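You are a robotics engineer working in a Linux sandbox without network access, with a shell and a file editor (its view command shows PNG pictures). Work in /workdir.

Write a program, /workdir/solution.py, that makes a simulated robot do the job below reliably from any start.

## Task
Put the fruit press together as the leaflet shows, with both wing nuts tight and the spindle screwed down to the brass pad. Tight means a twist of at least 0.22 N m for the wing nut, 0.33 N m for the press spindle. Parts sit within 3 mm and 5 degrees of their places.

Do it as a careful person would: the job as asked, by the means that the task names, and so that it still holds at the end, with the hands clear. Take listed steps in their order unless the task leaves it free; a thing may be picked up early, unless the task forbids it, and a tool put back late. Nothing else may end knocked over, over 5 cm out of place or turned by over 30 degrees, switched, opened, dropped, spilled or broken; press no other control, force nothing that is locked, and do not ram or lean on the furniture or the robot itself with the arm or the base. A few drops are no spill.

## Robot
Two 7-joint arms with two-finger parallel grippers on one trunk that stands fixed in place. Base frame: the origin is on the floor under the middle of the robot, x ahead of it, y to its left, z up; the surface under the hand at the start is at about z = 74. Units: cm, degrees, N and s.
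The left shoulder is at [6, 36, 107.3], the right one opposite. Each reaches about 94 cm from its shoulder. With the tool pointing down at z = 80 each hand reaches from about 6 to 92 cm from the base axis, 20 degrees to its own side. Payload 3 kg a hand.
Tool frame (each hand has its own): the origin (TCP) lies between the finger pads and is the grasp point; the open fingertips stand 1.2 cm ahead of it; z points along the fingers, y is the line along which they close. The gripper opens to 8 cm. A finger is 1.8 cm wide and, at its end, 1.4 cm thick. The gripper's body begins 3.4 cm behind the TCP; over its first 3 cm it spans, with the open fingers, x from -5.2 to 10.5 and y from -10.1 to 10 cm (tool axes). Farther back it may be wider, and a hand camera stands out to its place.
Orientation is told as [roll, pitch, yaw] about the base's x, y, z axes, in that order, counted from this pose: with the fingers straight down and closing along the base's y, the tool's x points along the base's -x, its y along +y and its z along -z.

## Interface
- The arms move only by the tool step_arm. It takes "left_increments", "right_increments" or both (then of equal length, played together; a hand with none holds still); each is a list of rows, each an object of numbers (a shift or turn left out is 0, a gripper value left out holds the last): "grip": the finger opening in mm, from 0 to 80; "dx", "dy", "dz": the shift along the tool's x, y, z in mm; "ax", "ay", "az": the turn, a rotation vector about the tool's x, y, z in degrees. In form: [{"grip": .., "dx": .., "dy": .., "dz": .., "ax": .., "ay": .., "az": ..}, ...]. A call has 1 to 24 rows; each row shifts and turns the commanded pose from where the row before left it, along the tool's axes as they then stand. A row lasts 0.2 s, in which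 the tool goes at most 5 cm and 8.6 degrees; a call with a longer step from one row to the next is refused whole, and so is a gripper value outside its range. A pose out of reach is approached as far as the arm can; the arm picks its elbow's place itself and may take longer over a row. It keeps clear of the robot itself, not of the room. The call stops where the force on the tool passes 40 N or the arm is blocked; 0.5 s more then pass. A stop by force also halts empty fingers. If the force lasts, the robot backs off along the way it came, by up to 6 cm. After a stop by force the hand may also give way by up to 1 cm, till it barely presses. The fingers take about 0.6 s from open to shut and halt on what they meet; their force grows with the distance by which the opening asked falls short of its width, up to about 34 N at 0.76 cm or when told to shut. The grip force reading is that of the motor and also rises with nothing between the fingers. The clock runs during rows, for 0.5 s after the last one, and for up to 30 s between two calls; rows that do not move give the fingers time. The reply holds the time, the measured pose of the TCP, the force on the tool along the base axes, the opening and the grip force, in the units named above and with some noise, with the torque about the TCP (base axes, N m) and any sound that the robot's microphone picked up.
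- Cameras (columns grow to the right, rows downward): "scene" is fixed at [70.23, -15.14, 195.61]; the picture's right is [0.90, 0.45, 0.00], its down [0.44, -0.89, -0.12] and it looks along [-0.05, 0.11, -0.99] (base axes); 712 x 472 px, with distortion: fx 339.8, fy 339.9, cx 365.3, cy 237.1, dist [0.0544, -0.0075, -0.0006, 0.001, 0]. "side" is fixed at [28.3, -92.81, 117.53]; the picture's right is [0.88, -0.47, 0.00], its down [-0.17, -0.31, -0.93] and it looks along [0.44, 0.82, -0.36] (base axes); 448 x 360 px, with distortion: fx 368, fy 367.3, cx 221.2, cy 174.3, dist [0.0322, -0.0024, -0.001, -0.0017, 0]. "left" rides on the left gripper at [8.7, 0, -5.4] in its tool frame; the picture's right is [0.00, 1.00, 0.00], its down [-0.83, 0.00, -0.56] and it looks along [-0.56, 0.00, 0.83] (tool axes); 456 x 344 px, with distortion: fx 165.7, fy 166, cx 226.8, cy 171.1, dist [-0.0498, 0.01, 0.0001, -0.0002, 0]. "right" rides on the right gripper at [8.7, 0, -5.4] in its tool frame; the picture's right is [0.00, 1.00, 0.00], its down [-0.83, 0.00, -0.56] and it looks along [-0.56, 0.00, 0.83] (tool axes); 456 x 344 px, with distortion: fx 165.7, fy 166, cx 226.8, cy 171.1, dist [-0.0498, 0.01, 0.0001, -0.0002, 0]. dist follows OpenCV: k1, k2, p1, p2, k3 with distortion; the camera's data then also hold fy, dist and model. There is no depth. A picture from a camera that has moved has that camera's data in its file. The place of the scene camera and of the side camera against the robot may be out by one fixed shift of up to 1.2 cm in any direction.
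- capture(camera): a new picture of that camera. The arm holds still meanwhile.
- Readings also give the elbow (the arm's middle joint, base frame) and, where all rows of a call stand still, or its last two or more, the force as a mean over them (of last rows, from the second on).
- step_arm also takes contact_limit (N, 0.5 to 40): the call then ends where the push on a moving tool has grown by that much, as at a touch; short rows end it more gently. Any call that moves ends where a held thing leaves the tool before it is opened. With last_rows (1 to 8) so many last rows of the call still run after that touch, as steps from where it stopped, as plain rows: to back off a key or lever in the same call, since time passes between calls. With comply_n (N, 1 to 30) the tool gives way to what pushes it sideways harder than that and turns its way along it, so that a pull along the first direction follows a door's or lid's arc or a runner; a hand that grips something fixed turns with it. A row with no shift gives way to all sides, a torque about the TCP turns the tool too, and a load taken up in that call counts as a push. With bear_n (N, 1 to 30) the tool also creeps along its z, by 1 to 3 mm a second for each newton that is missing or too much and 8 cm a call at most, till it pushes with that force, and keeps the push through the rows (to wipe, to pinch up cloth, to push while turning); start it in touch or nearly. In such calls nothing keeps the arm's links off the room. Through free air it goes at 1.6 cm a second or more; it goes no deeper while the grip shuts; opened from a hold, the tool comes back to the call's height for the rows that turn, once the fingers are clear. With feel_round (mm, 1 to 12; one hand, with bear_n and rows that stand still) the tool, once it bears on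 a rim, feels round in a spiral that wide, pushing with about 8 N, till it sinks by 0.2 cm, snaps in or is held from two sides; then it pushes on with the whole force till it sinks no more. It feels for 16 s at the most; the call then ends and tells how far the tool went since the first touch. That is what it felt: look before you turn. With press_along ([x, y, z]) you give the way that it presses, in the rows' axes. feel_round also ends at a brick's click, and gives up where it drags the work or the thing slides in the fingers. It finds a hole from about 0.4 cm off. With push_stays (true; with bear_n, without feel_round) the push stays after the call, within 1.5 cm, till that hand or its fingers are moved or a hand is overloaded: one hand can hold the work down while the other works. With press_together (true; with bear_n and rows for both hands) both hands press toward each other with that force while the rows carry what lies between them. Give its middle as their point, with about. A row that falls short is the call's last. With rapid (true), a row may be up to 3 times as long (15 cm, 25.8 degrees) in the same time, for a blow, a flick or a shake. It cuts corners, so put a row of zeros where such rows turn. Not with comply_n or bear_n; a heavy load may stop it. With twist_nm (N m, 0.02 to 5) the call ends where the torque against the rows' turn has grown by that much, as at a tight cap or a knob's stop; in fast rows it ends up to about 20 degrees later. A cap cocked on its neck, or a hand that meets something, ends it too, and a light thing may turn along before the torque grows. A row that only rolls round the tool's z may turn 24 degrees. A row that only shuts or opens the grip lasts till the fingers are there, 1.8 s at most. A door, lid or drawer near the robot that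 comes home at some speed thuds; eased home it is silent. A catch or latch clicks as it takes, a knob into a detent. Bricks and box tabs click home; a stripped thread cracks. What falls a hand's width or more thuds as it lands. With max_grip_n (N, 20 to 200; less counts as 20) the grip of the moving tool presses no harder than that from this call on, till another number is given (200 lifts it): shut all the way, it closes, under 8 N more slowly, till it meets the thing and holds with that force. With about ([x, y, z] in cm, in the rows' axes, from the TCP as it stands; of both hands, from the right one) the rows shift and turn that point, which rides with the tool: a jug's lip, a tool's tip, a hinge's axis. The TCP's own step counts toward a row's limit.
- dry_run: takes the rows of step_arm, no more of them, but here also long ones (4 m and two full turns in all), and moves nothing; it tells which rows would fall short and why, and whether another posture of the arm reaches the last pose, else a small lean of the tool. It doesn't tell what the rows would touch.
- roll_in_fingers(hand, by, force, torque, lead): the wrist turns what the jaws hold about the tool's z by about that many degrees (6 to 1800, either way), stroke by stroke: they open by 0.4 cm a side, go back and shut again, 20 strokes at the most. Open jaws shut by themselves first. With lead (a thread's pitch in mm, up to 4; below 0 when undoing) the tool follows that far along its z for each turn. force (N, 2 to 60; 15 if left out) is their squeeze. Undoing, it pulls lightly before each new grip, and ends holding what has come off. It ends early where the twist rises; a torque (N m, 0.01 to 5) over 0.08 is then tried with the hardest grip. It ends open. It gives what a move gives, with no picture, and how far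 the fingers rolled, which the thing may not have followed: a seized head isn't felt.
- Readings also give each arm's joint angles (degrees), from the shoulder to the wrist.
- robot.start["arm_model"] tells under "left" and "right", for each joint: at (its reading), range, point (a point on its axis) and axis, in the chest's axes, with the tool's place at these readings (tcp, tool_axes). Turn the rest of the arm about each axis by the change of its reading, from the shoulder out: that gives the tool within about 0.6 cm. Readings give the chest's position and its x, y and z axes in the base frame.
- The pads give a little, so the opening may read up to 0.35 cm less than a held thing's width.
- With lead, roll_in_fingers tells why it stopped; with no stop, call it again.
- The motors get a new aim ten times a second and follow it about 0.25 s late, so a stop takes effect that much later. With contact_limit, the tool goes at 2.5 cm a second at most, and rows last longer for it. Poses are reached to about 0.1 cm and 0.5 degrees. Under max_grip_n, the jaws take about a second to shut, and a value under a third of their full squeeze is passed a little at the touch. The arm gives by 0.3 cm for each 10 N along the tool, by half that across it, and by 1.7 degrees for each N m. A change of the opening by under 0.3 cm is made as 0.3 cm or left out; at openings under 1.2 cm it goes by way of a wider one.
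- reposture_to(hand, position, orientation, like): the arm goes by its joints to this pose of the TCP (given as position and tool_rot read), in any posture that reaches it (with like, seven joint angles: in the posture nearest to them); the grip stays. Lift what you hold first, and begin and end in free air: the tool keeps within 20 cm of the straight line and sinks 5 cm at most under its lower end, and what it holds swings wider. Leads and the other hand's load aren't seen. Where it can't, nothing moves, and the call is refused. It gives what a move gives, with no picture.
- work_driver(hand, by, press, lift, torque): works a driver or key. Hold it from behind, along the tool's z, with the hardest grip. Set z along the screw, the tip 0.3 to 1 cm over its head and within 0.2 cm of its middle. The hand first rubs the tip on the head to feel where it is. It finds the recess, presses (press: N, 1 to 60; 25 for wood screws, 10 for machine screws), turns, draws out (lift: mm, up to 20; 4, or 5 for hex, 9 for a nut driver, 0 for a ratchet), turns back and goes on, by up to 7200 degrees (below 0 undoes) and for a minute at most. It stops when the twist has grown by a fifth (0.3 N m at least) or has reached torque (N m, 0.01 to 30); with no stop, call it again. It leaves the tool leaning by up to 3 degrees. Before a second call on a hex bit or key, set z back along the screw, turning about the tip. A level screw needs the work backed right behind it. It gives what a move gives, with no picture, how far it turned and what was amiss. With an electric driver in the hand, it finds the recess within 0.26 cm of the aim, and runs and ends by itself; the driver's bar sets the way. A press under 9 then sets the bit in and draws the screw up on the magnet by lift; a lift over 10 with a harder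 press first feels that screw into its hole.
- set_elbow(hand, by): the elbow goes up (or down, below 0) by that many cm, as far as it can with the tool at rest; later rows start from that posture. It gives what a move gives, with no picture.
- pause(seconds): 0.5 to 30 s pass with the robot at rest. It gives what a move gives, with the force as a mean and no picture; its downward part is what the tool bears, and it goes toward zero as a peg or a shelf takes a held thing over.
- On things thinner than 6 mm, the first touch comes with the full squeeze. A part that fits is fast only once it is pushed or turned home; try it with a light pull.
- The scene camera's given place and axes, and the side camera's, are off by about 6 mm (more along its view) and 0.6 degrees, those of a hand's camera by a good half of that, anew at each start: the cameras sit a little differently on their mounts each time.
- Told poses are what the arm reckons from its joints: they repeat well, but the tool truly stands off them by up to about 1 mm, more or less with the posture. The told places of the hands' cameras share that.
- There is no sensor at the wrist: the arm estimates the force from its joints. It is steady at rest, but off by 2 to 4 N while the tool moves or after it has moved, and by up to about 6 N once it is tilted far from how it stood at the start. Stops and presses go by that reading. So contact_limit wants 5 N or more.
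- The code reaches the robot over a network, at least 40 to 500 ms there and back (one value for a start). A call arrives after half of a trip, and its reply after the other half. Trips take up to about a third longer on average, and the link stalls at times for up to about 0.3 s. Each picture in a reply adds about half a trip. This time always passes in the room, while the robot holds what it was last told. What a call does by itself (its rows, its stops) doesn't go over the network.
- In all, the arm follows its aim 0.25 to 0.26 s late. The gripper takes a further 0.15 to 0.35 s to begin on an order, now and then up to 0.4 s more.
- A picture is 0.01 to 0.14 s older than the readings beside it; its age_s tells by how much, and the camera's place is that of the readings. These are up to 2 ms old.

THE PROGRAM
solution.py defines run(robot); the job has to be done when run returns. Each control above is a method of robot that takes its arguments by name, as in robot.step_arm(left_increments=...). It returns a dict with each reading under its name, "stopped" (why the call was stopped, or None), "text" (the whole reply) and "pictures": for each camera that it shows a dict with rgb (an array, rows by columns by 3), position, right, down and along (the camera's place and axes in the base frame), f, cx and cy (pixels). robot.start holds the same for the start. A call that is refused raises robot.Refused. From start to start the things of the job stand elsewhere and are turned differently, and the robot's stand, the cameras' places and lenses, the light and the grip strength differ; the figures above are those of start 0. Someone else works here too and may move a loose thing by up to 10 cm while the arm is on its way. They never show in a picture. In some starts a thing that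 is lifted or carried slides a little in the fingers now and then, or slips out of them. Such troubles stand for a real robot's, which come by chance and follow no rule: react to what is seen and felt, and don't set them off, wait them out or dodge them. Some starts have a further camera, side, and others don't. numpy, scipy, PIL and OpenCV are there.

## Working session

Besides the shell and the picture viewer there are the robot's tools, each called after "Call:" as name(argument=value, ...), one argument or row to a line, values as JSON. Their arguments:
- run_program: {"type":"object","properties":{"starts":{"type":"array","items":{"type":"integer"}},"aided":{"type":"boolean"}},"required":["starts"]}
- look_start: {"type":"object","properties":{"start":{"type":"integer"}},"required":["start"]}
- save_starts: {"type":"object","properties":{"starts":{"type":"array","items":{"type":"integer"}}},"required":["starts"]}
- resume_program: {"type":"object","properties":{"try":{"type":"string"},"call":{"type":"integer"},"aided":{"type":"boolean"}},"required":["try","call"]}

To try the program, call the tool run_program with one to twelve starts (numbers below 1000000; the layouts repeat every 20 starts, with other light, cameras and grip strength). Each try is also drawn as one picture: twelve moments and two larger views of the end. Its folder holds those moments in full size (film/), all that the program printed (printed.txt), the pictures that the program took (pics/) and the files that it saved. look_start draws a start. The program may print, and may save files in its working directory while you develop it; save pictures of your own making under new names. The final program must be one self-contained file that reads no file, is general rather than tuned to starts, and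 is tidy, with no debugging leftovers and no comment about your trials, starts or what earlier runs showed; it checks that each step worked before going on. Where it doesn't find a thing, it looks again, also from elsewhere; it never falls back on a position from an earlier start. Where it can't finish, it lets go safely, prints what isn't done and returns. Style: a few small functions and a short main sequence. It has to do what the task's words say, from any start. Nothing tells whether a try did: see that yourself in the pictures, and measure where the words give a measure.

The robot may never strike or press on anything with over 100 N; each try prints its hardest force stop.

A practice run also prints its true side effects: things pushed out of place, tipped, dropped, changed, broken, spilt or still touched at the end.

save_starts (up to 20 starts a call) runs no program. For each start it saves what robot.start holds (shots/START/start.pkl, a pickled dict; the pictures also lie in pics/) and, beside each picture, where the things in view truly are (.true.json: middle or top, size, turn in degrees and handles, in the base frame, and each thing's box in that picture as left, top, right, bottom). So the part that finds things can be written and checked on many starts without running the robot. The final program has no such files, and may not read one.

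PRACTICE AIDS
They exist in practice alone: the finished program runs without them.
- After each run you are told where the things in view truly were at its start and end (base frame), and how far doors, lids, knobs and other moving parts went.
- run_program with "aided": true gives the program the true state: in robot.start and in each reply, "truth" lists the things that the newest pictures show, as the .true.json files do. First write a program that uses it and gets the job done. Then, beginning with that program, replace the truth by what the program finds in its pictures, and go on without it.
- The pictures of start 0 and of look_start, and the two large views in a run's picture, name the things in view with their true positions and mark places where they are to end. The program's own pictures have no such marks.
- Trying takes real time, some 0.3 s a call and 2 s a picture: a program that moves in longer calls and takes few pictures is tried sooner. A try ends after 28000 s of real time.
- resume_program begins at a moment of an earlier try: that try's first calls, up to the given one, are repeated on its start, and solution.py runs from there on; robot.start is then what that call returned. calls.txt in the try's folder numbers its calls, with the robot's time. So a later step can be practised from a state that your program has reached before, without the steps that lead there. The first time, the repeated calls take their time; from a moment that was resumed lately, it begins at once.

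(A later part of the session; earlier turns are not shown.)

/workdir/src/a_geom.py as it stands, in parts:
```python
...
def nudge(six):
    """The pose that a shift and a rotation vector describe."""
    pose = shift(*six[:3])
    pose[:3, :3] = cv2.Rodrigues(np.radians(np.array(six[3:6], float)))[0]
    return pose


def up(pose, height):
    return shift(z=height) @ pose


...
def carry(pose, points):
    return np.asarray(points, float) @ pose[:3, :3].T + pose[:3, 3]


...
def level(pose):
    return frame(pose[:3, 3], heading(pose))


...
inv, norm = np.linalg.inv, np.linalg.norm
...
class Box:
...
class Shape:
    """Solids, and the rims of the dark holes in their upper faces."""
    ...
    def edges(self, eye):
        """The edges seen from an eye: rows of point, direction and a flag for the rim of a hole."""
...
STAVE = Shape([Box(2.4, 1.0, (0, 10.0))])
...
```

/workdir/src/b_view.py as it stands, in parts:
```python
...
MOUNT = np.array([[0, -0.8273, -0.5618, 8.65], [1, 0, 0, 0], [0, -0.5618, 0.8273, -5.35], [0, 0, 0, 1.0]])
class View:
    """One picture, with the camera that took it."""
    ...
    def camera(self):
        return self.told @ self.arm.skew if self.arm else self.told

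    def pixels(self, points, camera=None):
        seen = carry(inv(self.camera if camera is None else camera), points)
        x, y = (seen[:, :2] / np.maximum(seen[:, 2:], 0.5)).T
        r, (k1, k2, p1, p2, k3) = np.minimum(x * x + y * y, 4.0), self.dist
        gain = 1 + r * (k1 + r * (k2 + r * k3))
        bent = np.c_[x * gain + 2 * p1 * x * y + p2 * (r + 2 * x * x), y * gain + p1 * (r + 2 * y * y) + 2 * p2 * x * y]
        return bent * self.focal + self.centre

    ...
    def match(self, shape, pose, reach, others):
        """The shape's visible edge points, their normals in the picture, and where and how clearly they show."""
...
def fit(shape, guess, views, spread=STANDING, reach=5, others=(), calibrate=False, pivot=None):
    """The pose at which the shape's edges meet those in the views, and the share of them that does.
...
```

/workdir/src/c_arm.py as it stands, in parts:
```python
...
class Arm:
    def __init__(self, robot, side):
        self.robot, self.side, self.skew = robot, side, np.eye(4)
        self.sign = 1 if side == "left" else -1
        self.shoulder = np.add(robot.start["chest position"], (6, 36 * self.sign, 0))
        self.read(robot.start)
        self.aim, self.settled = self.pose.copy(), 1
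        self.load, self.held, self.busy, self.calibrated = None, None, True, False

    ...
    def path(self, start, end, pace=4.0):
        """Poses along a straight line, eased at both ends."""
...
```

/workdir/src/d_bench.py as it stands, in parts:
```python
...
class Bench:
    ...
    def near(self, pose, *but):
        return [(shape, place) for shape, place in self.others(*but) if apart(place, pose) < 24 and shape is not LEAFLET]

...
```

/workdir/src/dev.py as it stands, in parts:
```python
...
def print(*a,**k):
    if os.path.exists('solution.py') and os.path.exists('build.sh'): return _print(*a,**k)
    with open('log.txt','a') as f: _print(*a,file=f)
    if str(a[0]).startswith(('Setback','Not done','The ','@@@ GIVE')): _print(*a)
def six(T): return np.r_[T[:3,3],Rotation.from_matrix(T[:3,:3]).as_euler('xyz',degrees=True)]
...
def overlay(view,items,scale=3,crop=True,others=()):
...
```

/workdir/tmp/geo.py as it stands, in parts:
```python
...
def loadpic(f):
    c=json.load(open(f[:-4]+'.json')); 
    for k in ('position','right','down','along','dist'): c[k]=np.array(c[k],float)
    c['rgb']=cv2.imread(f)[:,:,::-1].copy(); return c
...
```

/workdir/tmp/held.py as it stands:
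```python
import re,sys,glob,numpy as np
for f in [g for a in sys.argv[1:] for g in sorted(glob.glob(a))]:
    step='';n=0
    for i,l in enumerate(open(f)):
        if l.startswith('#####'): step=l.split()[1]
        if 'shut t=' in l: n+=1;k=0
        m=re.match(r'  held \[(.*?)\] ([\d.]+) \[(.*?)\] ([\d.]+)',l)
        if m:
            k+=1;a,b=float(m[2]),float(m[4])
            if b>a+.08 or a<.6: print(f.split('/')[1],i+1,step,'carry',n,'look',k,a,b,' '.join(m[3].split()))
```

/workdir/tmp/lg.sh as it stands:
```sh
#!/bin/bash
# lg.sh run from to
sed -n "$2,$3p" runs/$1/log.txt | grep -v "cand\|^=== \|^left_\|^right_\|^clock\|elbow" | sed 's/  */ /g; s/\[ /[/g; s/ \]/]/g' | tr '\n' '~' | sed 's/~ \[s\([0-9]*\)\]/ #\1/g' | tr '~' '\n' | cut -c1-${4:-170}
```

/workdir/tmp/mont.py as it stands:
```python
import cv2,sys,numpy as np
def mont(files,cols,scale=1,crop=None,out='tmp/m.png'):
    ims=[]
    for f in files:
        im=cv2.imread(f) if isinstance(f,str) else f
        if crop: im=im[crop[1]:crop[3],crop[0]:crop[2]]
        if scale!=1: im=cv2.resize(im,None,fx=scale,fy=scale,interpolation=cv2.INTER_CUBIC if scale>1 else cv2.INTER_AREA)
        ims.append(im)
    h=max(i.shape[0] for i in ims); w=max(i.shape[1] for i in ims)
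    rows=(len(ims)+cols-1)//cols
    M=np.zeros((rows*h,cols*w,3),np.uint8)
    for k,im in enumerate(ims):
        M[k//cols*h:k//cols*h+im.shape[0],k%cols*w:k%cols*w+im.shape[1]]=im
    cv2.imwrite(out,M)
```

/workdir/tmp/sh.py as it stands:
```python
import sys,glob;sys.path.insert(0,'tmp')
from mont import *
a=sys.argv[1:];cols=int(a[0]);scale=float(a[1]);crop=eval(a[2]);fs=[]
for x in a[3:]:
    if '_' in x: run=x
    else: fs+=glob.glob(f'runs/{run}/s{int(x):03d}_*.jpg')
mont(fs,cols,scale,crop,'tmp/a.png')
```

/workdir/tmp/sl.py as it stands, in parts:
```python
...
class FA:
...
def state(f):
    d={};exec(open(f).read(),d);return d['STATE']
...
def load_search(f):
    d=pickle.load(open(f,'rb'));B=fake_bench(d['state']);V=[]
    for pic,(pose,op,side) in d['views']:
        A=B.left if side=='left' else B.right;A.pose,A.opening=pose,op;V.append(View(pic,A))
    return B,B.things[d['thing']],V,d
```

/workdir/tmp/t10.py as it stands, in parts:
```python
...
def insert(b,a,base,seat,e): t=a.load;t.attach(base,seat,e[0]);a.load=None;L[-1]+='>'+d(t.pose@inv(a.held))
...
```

View /workdir/tmp/a.png

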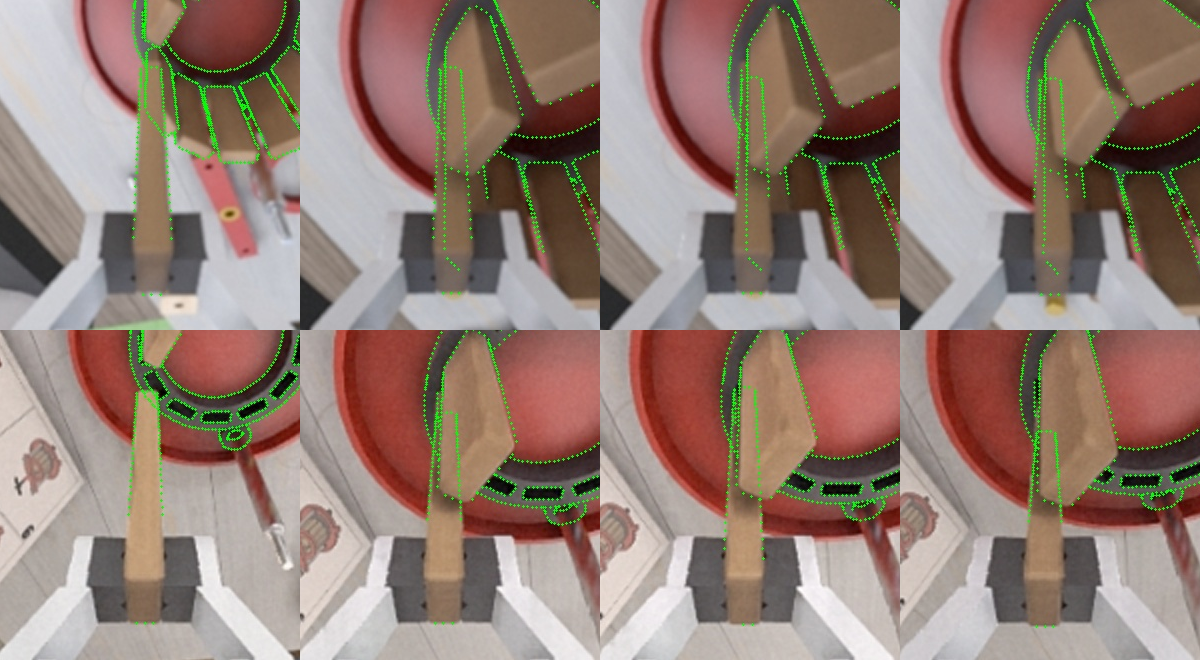

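```bash
cd /workdir; cat > tmp/st.py <<'E'
import re,sys,glob
for f in [g for a in sys.argv[1:] for g in sorted(glob.glob(a))]:
    print(f);o=None
    for l in open(f):
        l=' '.join(l.replace('[',' [ ').replace(']',' ] ').split());w=l.split()
        if l.startswith('choose'):
            if o:print(o)
            o=None
            if w[1]=='stave':o='p%3.0f'%float(w[8]);n=0
        if o is None:continue
        if l.startswith('sight rack') or l.startswith('sight ring') and ' st' not in o: o+=' base %5s %5s %5s %s'%(w[3],w[4],w[8],w[10])
        if l.startswith('sight stave'): o+=' st %5s %5s %5s %5s %s'%(w[3],w[4],w[6],w[7],w[10])
        if l.startswith('held') and n==0: n=1;o+=' | firm %5s %s slid %5s %5s %5s %s |'%(w[2],w[9],w[11],w[13],w[15],w[18])
        if l.startswith('lowered'): o+=' '+w[1]
        if l.startswith('stands'): o+=' ok '+w[-1]
    if o:print(o)
E
python3 tmp/st.py 'runs/031_start4[07]/log.txt' runs/031_start51/log.txt | cut -c1-170
```

```text
runs/031_start40/log.txt
p  0 base -0.05  0.02  0.19 0.73 st  0.01 -0.05 -0.24  0.31 1.0 | firm -0.02 0.9 slid -0.28  0.08  5.05 0.85 | -0.06 ok 0.96
p-26 base  0.04 -0.04  0.05 0.95 st -0.02  0.02 -0.02  0.97 0.81 | firm -0.04 0.94 slid -0.03  0.04  -0.8 0.99 | 0.08 ok 0.99
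p  0 base  0.01 -0.07  -0.1 0.71 st  0.03  0.03 -0.01  0.55 1.0 | firm -0.09 0.92 slid -0.37  0.02  6.01 0.83 | -0.05 ok 0.99
p -7 base  0.07 -0.04 -0.16 0.87 st  0.14  0.02  0.02  0.49 0.79 | firm  0.02 0.9 slid -0.01  0.15 -0.03 0.92 | 0.06 ok 1.0
p-15 base  0.09  0.01 -0.13 0.79 st -0.08  0.11  0.66 -0.28 0.77 | firm -0.05 0.9 slid -0.14  0.19  0.08 0.94 | -0.05 ok 0.81
p  0 base  -0.1    0.  0.02 0.73 st  0.01   -0.   0.1  0.33 1.0 | firm -0.08 0.92 slid -0.19  0.07  0.18 0.93 | -0.08 ok 0.96
p  0 base  0.05 -0.07  0.24 0.76 st  0.11  0.09  0.81 -1.21 0.82 | firm    0. 0.84 slid -0.19  0.17  1.28 0.9 | 0.01 ok 0.82
p  0 base -0.03   -0.  -0.1 0.81 st    0. -0.05 -0.16  0.05 1.0 | firm -0.02 0.89 slid -0.15  0.12   0.2 0.92 | -0.10 ok 0.85
p-26 base  0.14   -0. -0.11 0.93 st  0.01  0.01  0.09  0.36 0.93 | firm -0.07 0.97 slid -0.05 -0.04 -0.22 0.97 | -0.01 ok 1.0
p  7 base -0.06  0.03  0.06 0.71 st -0.06  0.03  0.28  0.43 1.0 | firm -0.09 0.91 slid -0.24  0.08  0.54 0.91 | -0.05 ok 0.96
p -7 base -0.05 -0.02  0.05 0.75 st  0.02  0.01  0.05  0.03 1.0 | firm -0.06 0.83 slid -0.17  0.05 -0.06 0.85 | -0.02 ok 0.93
p-15 base -0.11  0.02 -0.08 0.72 st  0.04  0.01  0.15  0.21 1.0 | firm -0.15 0.89 slid -0.17 -0.05 -0.09 0.93 | -0.03 ok 1.0
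p  0 base  0.16   -0.  0.09 0.87 st -0.03  0.01  0.05 -0.43 1.0 | firm -0.05 0.83 slid -0.09 -0.11  0.52 0.9 | -0.16 ok 0.93
p -7 base -0.05  0.03 -0.05 0.89 st  0.04 -0.05  -0.2 -0.24 0.83 | firm -0.05 0.82 slid -0.21   0.1 -0.27 0.94 | -0.08 ok 0.93
p  0 base -0.64 -0.05  0.19 0.82 st  0.21  0.02  0.16  0.88 0.79 | firm  0.02 0.86 slid  0.01 -0.21  2.79 0.85 | -0.16 ok 0.91
runs/031_start47/log.txt
p  0 base -0.03    0.  0.32 0.69 st -0.01   -0. -0.11 -0.25 1.0 | firm -0.08 0.86 slid -0.17  0.03 -0.03 0.84 | -0.04 ok 0.92
p 15 base  0.01 -0.01 -0.33 0.68 st  0.05  0.06  0.48  0.07 0.98 | firm -0.08 0.73 slid -0.16  0.02  0.12 0.78 | -0.07 ok 1.0
p  0 base  0.01 -0.01  0.19 0.74 st   -0. -0.04 -0.22 -0.33 1.0 | firm -0.04 0.85 slid -0.11  0.04  0.06 0.85 | -0.09 ok 0.97
p 26 base -0.02 -0.01  -0.2 0.77 st  0.02  0.19  1.03  -0.4 0.82 | firm -0.03 0.75 slid -0.19   0.1  0.25 0.77 | -0.10 ok 1.0
p  0 base    0.  0.01 -0.05 0.76 st    0. -0.01 -0.05  -0.1 1.0 | firm -0.07 0.96 slid -0.11  0.01  0.07 0.93 | 0.17 ok 0.85
p-26 base -0.02 -0.02 -0.09 0.91 st  0.07  0.03  0.04  1.19 0.83 | firm -0.13 0.91 slid -0.01 -0.09 -1.03 0.96 | -0.00 ok 0.97
p 26 base  0.08  0.07  0.05 0.84 st   -0.   0.1  0.84  -0.8 0.85 | firm -0.04 0.73 slid  -0.1  0.03 -0.04 0.72 | 0.14 ok 1.0
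p -7 base -0.04 -0.05  0.11 0.8 st    0. -0.01 -0.11 -0.28 1.0 | firm -0.08 0.69 slid -0.18  0.04  0.09 0.71 | -0.05 ok 0.89
p-26 base -0.06  0.03 -0.05 0.77 st -0.07  0.01  -0.1 -0.71 1.0 | firm -0.03 0.94 slid -0.03 -0.14   0.2 0.97 | -0.09 ok 0.96
p  0 base  0.07  0.05 -0.03 0.88 st -0.01  0.02  0.12 -0.16 1.0 | firm -0.04 0.72 slid -0.25  0.07  1.38 0.74 | -0.16 ok 1.0
p -7 base -0.07  0.02 -0.06 0.81 st  0.11  0.02  0.04 -0.08 0.8 | firm -0.07 0.71 slid -0.15  0.02  0.38 0.67 | -0.02 ok 0.9
p  0 base -0.66 -0.02  0.13 0.83 st  0.26  0.06  0.28  2.44 0.79 | firm  0.02 0.89 slid -0.12  0.06   2.8 0.91 | 1.44 1.48 1.35 1.30 1.31 1.30 1.27 1.28
p  0 st  0.04  0.03    0.    0. 1.0 st -0.01  0.02    0.    0. 0.99 | firm -0.02 0.93 slid -0.15  0.11 -0.12 0.94 | -0.00 ok 0.88
runs/031_start51/log.txt
p -7 base -0.01 -0.03 -0.15 0.76 st   -0. -0.09 -0.51 -0.21 0.94 | firm -0.05 0.86 slid -0.07 -0.05  0.25 0.86 | -0.07 ok 0.93
p  0 base -0.02    0.  0.08 0.73 st -0.01  0.01  0.07 -0.23 1.0 | firm -0.07 0.9 slid -0.13  0.01  0.11 0.9 | -0.08 ok 0.89
p 26 base  0.03  0.05  0.01 0.88 st  0.02  0.14  1.05 -0.95 0.94 | firm -0.03 0.66 slid -0.08 -0.07 -0.21 0.76 | -0.13 ok 1.0
p  0 base -0.05 -0.03  0.03 0.77 st   -0.   -0.  0.01 -0.15 1.0 | firm -0.04 0.92 slid  -0.1  0.04  0.22 0.94 | -0.09 ok 0.99
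p -7 base  0.03    0. -0.03 0.84 st -0.01  0.07  0.27 -0.23 1.0 | firm -0.12 0.97 slid -0.34 -0.04  3.37 0.93 | -0.12 ok 1.0
p  0 base -0.04  0.01  0.05 0.77 st -0.01 -0.01 -0.04  0.06 1.0 | firm  -0.1 0.97 slid  -0.2 -0.15   0.8 0.97 | -0.07 ok 0.85
p -7 base  0.02 -0.01  0.06 0.8 st  0.01  0.01 -0.18 -0.14 1.0 | firm -0.06 0.81 slid -0.04 -0.02 -0.55 0.82 | -0.07 ok 0.99
p 26 base  0.04  0.04  -0.1 0.87 st  0.08  0.01  0.14 -1.36 0.79 | firm -0.05 0.73 slid -0.42  0.24   3.3 0.65 | -0.05 ok 0.97
p  0 base -0.01 -0.01 -0.02 0.87 st -0.02   -0. -0.08 -0.03 1.0 | firm -0.07 0.82 slid -0.12  0.01  0.14 0.83 | -0.02 ok 0.99
p-26 base -0.05 -0.02  0.18 0.89 st -0.01  0.01 -0.11 -0.39 1.0 | firm  0.02 0.94 slid -0.12 -0.12  1.44 0.96 | -0.01 ok 0.95
p  0 base  0.04  0.06 -0.08 0.91 st  0.06 -0.04 -0.01 -0.61 0.86 | firm -0.07 0.78 slid -0.04  0.01  -3.5 0.93 | 1.44 1.42 1.36 1.35 1.36 1.37 1.32 1.31
p  0 st -0.04  0.03    0.    0. 0.99 st -0.05 -0.07    0.    0. 0.99 | firm  0.01 0.89 slid -0.03  0.02  0.25 0.86 | -0.11 ok 0.97 base    0. -0.43  0.02 0.98
p -7 base -0.72  0.07 -0.07 0.82 st  0.27  0.03  0.11  1.56 0.8 | firm  0.01 0.92 slid  0.03 -0.07  1.64 0.96 | 1.50 0.15 ok 0.83
```

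```bash
cd /workdir; tmp/lg.sh 031_start51 532 600 150 | sed 's/stopped in.*//; s/T \[.*open/open/'; echo; tmp/lg.sh 031_start47 503 612 150 | sed 's/stopped in.*//; s/T \[.*open/open/'
```

```text
 STOP t=1285.3 [59.46 -13.29 92.56 -0.2 -0.1 0.5] F [2.8 -2.2 1.6] open 1.63 34.0 
 stroke [59.37 -13.32] 5.34 t=1285.3 [59.46 -13.29 92.56 -0.2 -0.1 0.5] F [2.8 -2.2 1.6] open 1.63 34.0 
 twists [0.17 0.12 0.22 0.32 0.23 0.29 0.43 0.38 0.4 0.5 0.51 0.68 0.72] #078
##### fasten_nut
spot nut [38.67 -44. 74. 0. 0. 55.] 0.79
 sight nut [-0.13 0.14 0. 0. 0. -0.] 1.0
choose nut 2.09 [38.59 -43.86 75.74 0. 10. 55.] [56.1 -25.83 75.73 0. 10. 60.]
 sight nut [-0.03 -0. -0. 0. 0. -0.] 1.0
 sight nut [-0.04 0.02 0. 0. 0. -0.] 1.0
 shut t=1333.6 [38.56 -43.89 75.68 0.1 9.8 54.8] F [0.5 -0.7 2.3] open 1.7 33.7 
 held [0. 0. 0. 0. -0. -0.] 0.0 [-0.14 0.03 0.74 -0.03 20.6 0.] 0.42 #079
Setback with the wing nuts: the nut does not lie in the fingers as it did. #080
 held [0.03 0.01 0.01 -0. 0. 0.] 0.19 [0.16 -0.03 0.64 0.02 -18.2 -0.] 0.35 #081
 STOP t=1351.9 [56.09 -25.83 75.71 -0. 9.8 59.9] F [0.4 -0.5 2.4] open 1.7 33.9 
##### retrieve
 search 2 1.02 [55.82 -25.83 75.03 83.73 3.78 65.41] #082
 search 3 0.71 [55.95 -25.96 75.29 60.02 3.06 63.45] #083
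 lies nut [55.95 -25.96 75.29 60.02 3.06 63.45]
Setback with picking up the nut: no way to pick up the fallen nut. #084
##### retrieve
 search 4 0.62 [56.29 -27.15 75.17 70.78 18.56 83.82] #085
 search 5 1.0 [55.93 -26.01 74.94 7.37 15.89 67.44] #086
 lies nut [55.93 -26.01 74.94 7.37 15.89 67.44]
Setback with picking up the nut: no way to pick up the fallen nut. #087
##### retrieve

 stands [0.11 -0.01 0.02 0.19 -0.17 0.23] 0.97 #079
##### fasten_nut
spot nut [63. -29. 74. 0. 0. 160.] 1.12
 sight nut [0.05 0.04 0. 0. 0. -0.] 1.0
choose nut 0.08 [62.94 -29.02 75.5 0. 0. -20.] [55.48 -2.86 93.29 0. 0. 84.17]
 sight nut [0. 0.04 0. 0. 0. -0.] 1.0
 sight nut [0.01 -0.03 0. 0. 0. -0.] 1.0
 shut t=1175.1 [62.92 -29.04 75.56 0. -0.2 -20.] F [-0.3 -0.7 0.4] open 1.66 35.8 
 STOP t=1178.7 [62.91 -29.05 85.99 0. -0.2 -20.] F [0. -0.5 -0.2] open 0.0 28.2 
Setback with the wing nuts: the nut has slipped out of the fingers. #080
##### retrieve
 search 2 0.49 [45.87 -30.55 75.88 22.57 -45.95 55.72] #081
 search 3 0.42 [85.34 -12.65 84.03 27.67 48.02 88.76] #082
 search 4 0.6 [63.38 -27.72 75.51 -39.77 57. -109.27] #083
 search 5 1.11 [62.92 -29.01 75. 2.97 -5.07 131.01] #084
 lies nut [62.92 -29.01 75. 2.97 -5.07 131.01]
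choose nut 1.29 [62.85 -28.88 75.72 2.97 4.91 131.53] [60.1 -21.83 75.73 0. 10. 60.]
 in the way 0
 sight nut [-0. -0.02 0. 0.02 0.01 0.23] 1.0
 sight nut [0.03 0.03 -0. -0.09 -0.05 -0.99] 1.0
 shut t=1287.0 [62.8 -28.86 75.71 3. 5. 131.] F [-0.4 0. 1.] open 1.7 36.1 
 held [-0.02 0.01 -0.01 0. 0. 0.] 0.94 [0.09 0.01 -0.11 0.02 2.63 0.] 0.94
 STOP t=1298.1 [60.16 -21.81 75.75 0.2 10.1 60.1] F [0.3 -0.3 -0.2] open 1.7 35.9 
 set down, 0.04 left t=1298.1 [60.16 -21.81 75.75 0.2 10.1 60.1] F [0.3 -0.3 -0.2] open 1.7 35.9 
##### fasten_nut
spot pan [55.75 8.62 74. 0. 0. 0.] 0.34
spot pan [55.75 8.62 74. 0. 0. 0.] 0.33
spot pan [57.67 4.33 74. 0. 0. 0.] 0.44
spot pan [57.75 4.29 74. 0. 0. 0.] 0.42
spot pan [57.75 4.29 74. 0. 0. 0.] 0.42
spot pan [57.67 4.33 74. 0. 0. 0.] 0.45
spot pan [57.75 4.29 74. 0. 0. 0.] 0.43
spot pan [57.75 4.29 74. 0. 0. 0.] 0.42
spot pan [57.67 4.33 74. 0. 0. 0.] 0.45
spot pan [57.75 4.29 74. 0. 0. 0.] 0.42
spot pan [57.67 4.33 74. 0. 0. 0.] 0.45
spot pan [57.75 4.29 74. 0. 0. 0.] 0.42
Setback with the wing nuts: the pan is not to be seen in its place. #085
##### fasten_nut
```

```bash
cd /workdir; python3 - <<'E'
import sys,glob;sys.path.insert(0,'tmp')
from mont import *
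def g(r,n,c): 
    im=cv2.imread(glob.glob(f'runs/{r}/s{n:03d}_*.jpg')[0]);return cv2.resize(im[c[1]:c[3],c[0]:c[2]],(300,300))
mont([g('031_start51',79,(356,400,556,600)),g('031_start51',81,(356,400,556,600)),g('031_start51',83,(356,244,556,444)),g('031_start51',86,(356,244,556,444)),
      g('031_start40',82,(356,400,556,600)),g('031_start40',83,(306,300,606,600)),g('031_start47',83,(306,194,606,494)),g('031_start47',84,(356,244,556,444))],4,1,None,'tmp/a.png')
E
```

```text
(no output)
```

View /workdir/tmp/a.png

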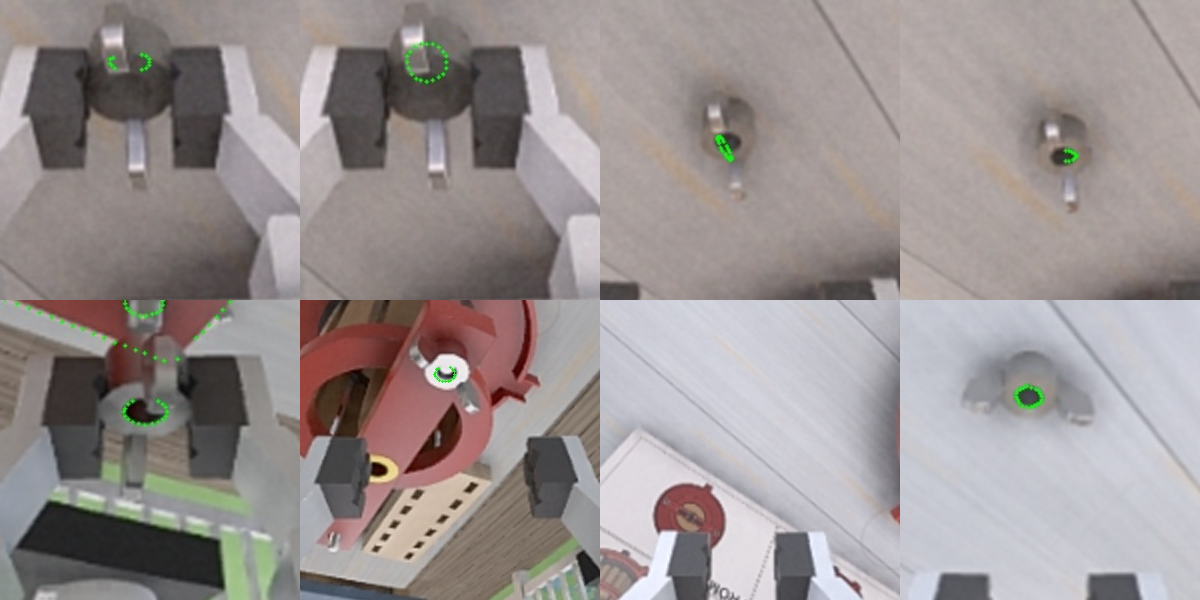

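```bash
cd /workdir; tmp/lg.sh 031_start51 238 256 150 | sed 's/stopped in.*//; s/T \[.*open/open/'; grep -n "held" runs/031_start51/log.txt | sed -n '/^2[4-9]\|^30/p' | cut -c1-130;  python3 tmp/sh.py 3 1.5 "(330,230,590,560)" 031_start51 41 42 52; ls runs/031_start51/s04* runs/031_start51/s05*
```

```text
 sight rack [0.04 0.06 -0.01 0. 0. -0.08] 0.91
 sight stave [0.06 -0.04 -0. -0.01 -0.61 -0.] 0.86
 shut t=621.2 [44.51 37.92 84.17 0. 0.7 -89.6] F [1.1 -0.3 -1.1] open 0.93 33.5 
 held [-0.07 0.03 -0.02 0.14 -0.02 0.02] 0.78 [-0.04 0.04 0.01 0.49 -3.5 0.04] 0.93
 sight ring [-0.05 -0.02 -0.06 0. 0. 0.31] 0.7 #038
 held [0.01 -0.02 0.02 -0.01 -0. -0.02] 0.88 [-0.44 -0.04 0.18 -0.08 5.08 -0.03] 0.92
 sight ring [0.05 -0.01 0.06 0. 0. -0.14] 0.6 #039
 miss [-0.1 -0.04 0.02 -0.04 0.19 0.28]
 STOP t=637.3 [52.74 -3.04 88.51 0.5 3.4 -100.] F [-1.9 -1. -1.9] open 0.93 34.0 
 lowered, 1.44 left t=637.3 [52.74 -3.04 88.51 0.5 3.4 -100.] F [-1.9 -1. -1.9] open 0.93 34.0 
 held [-0.02 0.01 0.02 -0.02 -0.03 0.01] 0.92 [-0.49 -0. 0.18 -0.13 5.04 -0.] 0.92
 sight ring [-0.03 0.01 -0.03 0. 0. 0.01] 0.58 #040
 miss [0.02 -0.06 -0.03 -0.05 -0.29 0.27]
 STOP t=642.8 [52.64 -3.1 88.48 0.5 3.4 -100.] F [-1.5 -0.9 -0.1] open 0.93 34.2 
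243:  held [-0.07  0.03 -0.02  0.14 -0.02  0.02] 0.78 [-0.04  0.04  0.01  0.49 -3.5   0.04] 0.93
246:  held [ 0.01 -0.02  0.02 -0.01 -0.   -0.02] 0.88 [-0.44 -0.04  0.18 -0.08  5.08 -0.03] 0.92
252:  held [-0.02  0.01  0.02 -0.02 -0.03  0.01] 0.92 [-0.49 -0.    0.18 -0.13  5.04 -0.  ] 0.92
258:  held [ 0.02 -0.01  0.02  0.04  0.   -0.  ] 0.89 [-0.37 -0.03  0.14 -0.11  4.92 -0.02] 0.92
264:  held [-0.05 -0.   -0.02  0.09  0.02  0.01] 0.86 [-0.36 -0.01 -0.    0.09  6.31 -0.  ] 0.88
270:  held [0.02 0.02 0.   0.01 0.03 0.02] 0.88 [-0.33  0.01  0.06 -0.05  6.71  0.01] 0.9
276:  held [ 0.01 -0.01 -0.   -0.01  0.03 -0.  ] 0.86 [-0.43 -0.02  0.09 -0.12  7.06 -0.01] 0.88
282:  held [ 0.   -0.02 -0.    0.02  0.03 -0.01] 0.85 [-0.39 -0.03  0.07 -0.06  6.82 -0.02] 0.88
288:  held [-0.    0.01 -0.01  0.05  0.03  0.01] 0.88 [-0.42  0.01  0.05  0.05  7.96  0.01] 0.92
292:  held [-0.    0.01 -0.01  0.02  0.03  0.01] 0.85 [-0.45  0.    0.06 -0.07  8.22  0.  ] 0.9
300:  held [ 0.04  0.02 -0.01 -0.03  0.05  0.01] 0.89 [-0.12  0.02 -0.07 -0.1   7.16  0.02] 1.0
runs/031_start51/s040_up.jpg
runs/031_start51/s041_up.jpg
runs/031_start51/s042_up.jpg
runs/031_start51/s043_up.jpg
runs/031_start51/s044_up.jpg
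runs/031_start51/s045_up.jpg
runs/031_start51/s046_up.jpg
runs/031_start51/s047_up.jpg
runs/031_start51/s048_setback.jpg
runs/031_start51/s049_search.jpg
runs/031_start51/s050_search.jpg
runs/031_start51/s051_up.jpg
runs/031_start51/s052_up.jpg
runs/031_start51/s053_stands.jpg
runs/031_start51/s054_up.jpg
runs/031_start51/s055_up.jpg
runs/031_start51/s056_up.jpg
runs/031_start51/s057_up.jpg
runs/031_start51/s058_up.jpg
runs/031_start51/s059_stands.jpg
```

View /workdir/tmp/a.png

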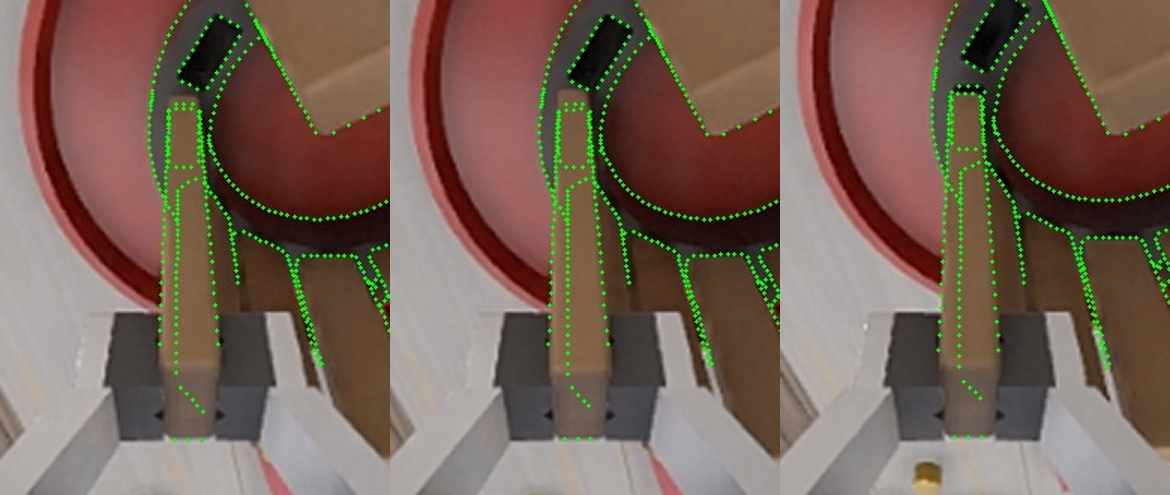

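```bash
cd /workdir; sed -i "s/if b>a+.08 or a<.6: print/if (b>a+.15 or a<.55) and 'pad' not in step: print/" tmp/held.py; sed -i "s/step='';n=0/step='';n=k=0/" tmp/held.py; python3 tmp/held.py 'runs/02[4-8]*/printed.txt' | cut -c1-120 | head -50; grep -h "  held" runs/02[4-8]*/printed.txt | wc -l; python3 tmp/sh.py 3 1.5 "(330,230,590,560)" 031_start51 38 39 47
```

```text
024_start2 237 seat_stave carry 13 look 1 0.53 0.88 0.66 0.02 0.12 -0.11 0.34 0.02
025_start0 40 seat_ring carry 1 look 3 0.33 0.94 0.04 0.02 -0.03 -0.28 -4.18 -0.52
025_start0 74 seat_ring carry 2 look 3 0.21 0.96 0.04 -0.03 -0.02 0.37 -8.55 0.17
025_start0 95 seat_ring carry 3 look 3 0.21 0.97 0.06 -0.02 0. 0.16 -8.25 -0.09
025_start0 105 seat_ring carry 3 look 5 0.24 0.97 0.03 -0.05 -0.04 -0.2 -7.91 -0.19
025_start0 115 seat_ring carry 3 look 7 0.23 0.95 0.02 -0. 0. 0.07 -8. -0.48
025_start0 125 seat_ring carry 3 look 9 0.26 0.97 0.04 -0.03 -0.03 -0.29 -8.12 -0.4
025_start0 162 seat_ring carry 3 look 16 0.29 0.99 0.11 0.01 -0.03 0.66 -9.83 0.74
025_start1 41 seat_ring carry 1 look 3 0.2 0.97 0.01 0.02 -0.01 -0.88 -9.53 -0.45
025_start1 51 seat_ring carry 1 look 5 0.28 0.97 0.03 -0.03 -0.05 -0.46 -9.46 0.04
025_start1 61 seat_ring carry 1 look 7 0.29 0.98 0.04 -0.03 -0.02 0.45 -8.76 0.48
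025_start2 230 seat_stave carry 13 look 1 0.62 0.95 0.63 0.04 0.1 -0.63 0.64 0.04
025_start2 232 seat_stave carry 13 look 2 0.65 0.82 0.25 0. -0.16 0.04 -0.53 0.04
025_start3 86 seat_ring carry 1 look 11 0.27 0.87 0.03 0.02 -0.04 0.5 -6.13 0.76
028_start3 128 retrieve carry 5 look 1 0.75 0.95 -1.1 -0.04 0.2 0.13 1.64 0.36
028_start3 182 seat_stave carry 7 look 2 0.52 0.6 -0.03 0.01 -0.14 -0.43 6.17 0.15
191
```

View /workdir/tmp/a.png

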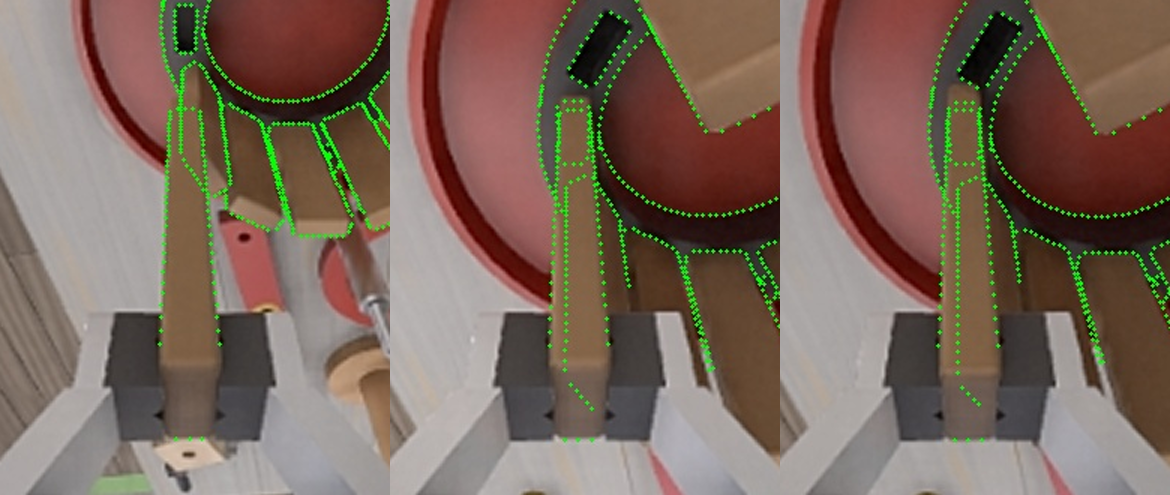

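```bash
cd /workdir; cat > tmp/mf.py <<'E'
from sl import *
import sl,json,re,warnings;warnings.simplefilter("ignore")
from scipy.optimize import least_squares
print=sl._print
def load(run):
    """all hand views of a run in order, with skew, time and opening"""
    S=state(sorted(glob.glob(f'runs/{run}/state_*.txt'))[-1]);out=[]
    for f in sorted(glob.glob(f'runs/{run}/pics/*_left.png')+glob.glob(f'runs/{run}/pics/*_right.png'),key=lambda f:int(f.split('/')[-1].split('_')[0])):
        j=json.load(open(f[:-3]+'json'));out.append((f,j,np.array(S['arms']['right' in f.split('/')[-1]][0])))
    return out
def mk(e,op=8.):
    f,j,sk=e;c=geo.loadpic(f);A=FA(View(c).told@inv(MOUNT),op);A.skew=sk;v=View(c,A);v.file=f;return v
def hand(e):
    j=e[1];T=np.eye(4);T[:3,:3]=np.array([j[k] for k in('right','down','along')]).T;T[:3,3]=j['position'];return T@inv(MOUNT)
def pfit(make,p0,groups,spread,reaches=(4,3,2,2,1.5),pw=3):
    """groups: [views,pose,others]"""
    p=np.array(p0,float);poses=[g[1] for g in groups];sp=np.array(spread,float);fr=np.flatnonzero(sp)
    for r in reaches:
        sh=make(p);M=[[v.match(sh,P,r,g[2]) for v in g[0]] for g,P in zip(groups,poses)]
        # sensitivity of edge points to the parameters: signed distance change
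        def res(x,final=False):
            q=x[:len(p)];s2=make(q);out=[]
            for k,(g,P) in enumerate(zip(groups,poses)):
                d=np.zeros(6);d[fr]=x[len(p)+k*len(fr):][:len(fr)];Q=P@nudge(d)
                for v,(pts,nrm,found,w) in zip(g[0],M[k]):
                    if not len(pts):continue
                    e=s2.edges(carry(inv(Q),v.camera[:3,3]));i=cKDTree(e[:,:3]).query(pts)[1];a=e[i,:3];t=e[i,3:6];a=a+t*((pts-a)*t).sum(1)[:,None]
                    out.append(((v.pixels(carry(Q,a))-found)*nrm).sum(1)*np.sqrt(w))
                out.append(d[fr]/sp[fr])
            return np.concatenate(out+[(q-p0)*pw])
        x0=np.r_[p,np.zeros(len(fr)*len(groups))];e0=res(x0)
        J=np.stack([(res(x0+.02*np.eye(len(x0))[k])-res(x0-.02*np.eye(len(x0))[k]))/.04 for k in range(len(x0))],1);J=np.clip(J,-60,60)
        x=x0+least_squares(lambda d:e0+J@d,0*x0,loss='cauchy',f_scale=.4).x
        for k in range(len(groups)):
            d=np.zeros(6);d[fr]=x[len(p)+k*len(fr):][:len(fr)];poses[k]=poses[k]@nudge(d)
        p=x[:len(p)]
    sh=make(p);print(np.round(p,3).tolist(),[round(fit(sh,P,g[0],np.maximum(sp,0)*.01,2,g[2])[1],2) for g,P in zip(groups,poses)])
    return p,poses
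E
cat > tmp/m20.py <<'E'
from mf import *
G=[]
for f in sorted(glob.glob('runs/0[23]*/search_*.pkl')):
    B,T,V,d=load_search(f)
    if len(V)==6 and T.name=='stave':
        p=d['pose'];s=fit(STAVE,p,V[3:],(.3,.3,.3,3,3,3),3,B.near(p,T))
        if s[1]>.85 and abs(p[2,2])>.99 and carry(p,STAVE.middle)[2]<79.3:G.append([V[3:],s[0] if p[2,2]>0 else s[0]@T.twin,B.near(p,T)]);print(f,six(G[-1][1]))
G=[[g[0],up(level(g[1]),74-g[1][2,3]),g[2]] for g in G[:8]]
p,P=pfit(lambda p:Shape([Box(p[0],p[1],(p[2],p[3]))]),[2.4,1,0,10],G,(.3,.3,0,0,0,3))
ims=[overlay(v,[(STAVE,P[0])],scale=4) for v in G[0][0]]+[overlay(v,[(STAVE,P[-1])],scale=4) for v in G[-1][0]]
mont(ims,6,1,None,'tmp/a.png')
E
python3 tmp/m20.py
```

```text
runs/028_start3/search_03.pkl [ 61.97 -11.91  73.93  -0.22   0.05 175.56]
runs/028_start5/search_03.pkl [  64.07   30.     73.92    0.14   -0.09 -124.44]
runs/028_start5/search_05.pkl [ 69.95  18.02  73.88  -0.23   0.28 -59.53]
runs/031_start51/search_01.pkl [ 69.86  20.15  73.99   0.16   0.02 119.8 ]
[2.311, 0.979, 0.007, 9.946] [np.float64(0.95), np.float64(0.94), np.float64(0.94), np.float64(0.97)]
```

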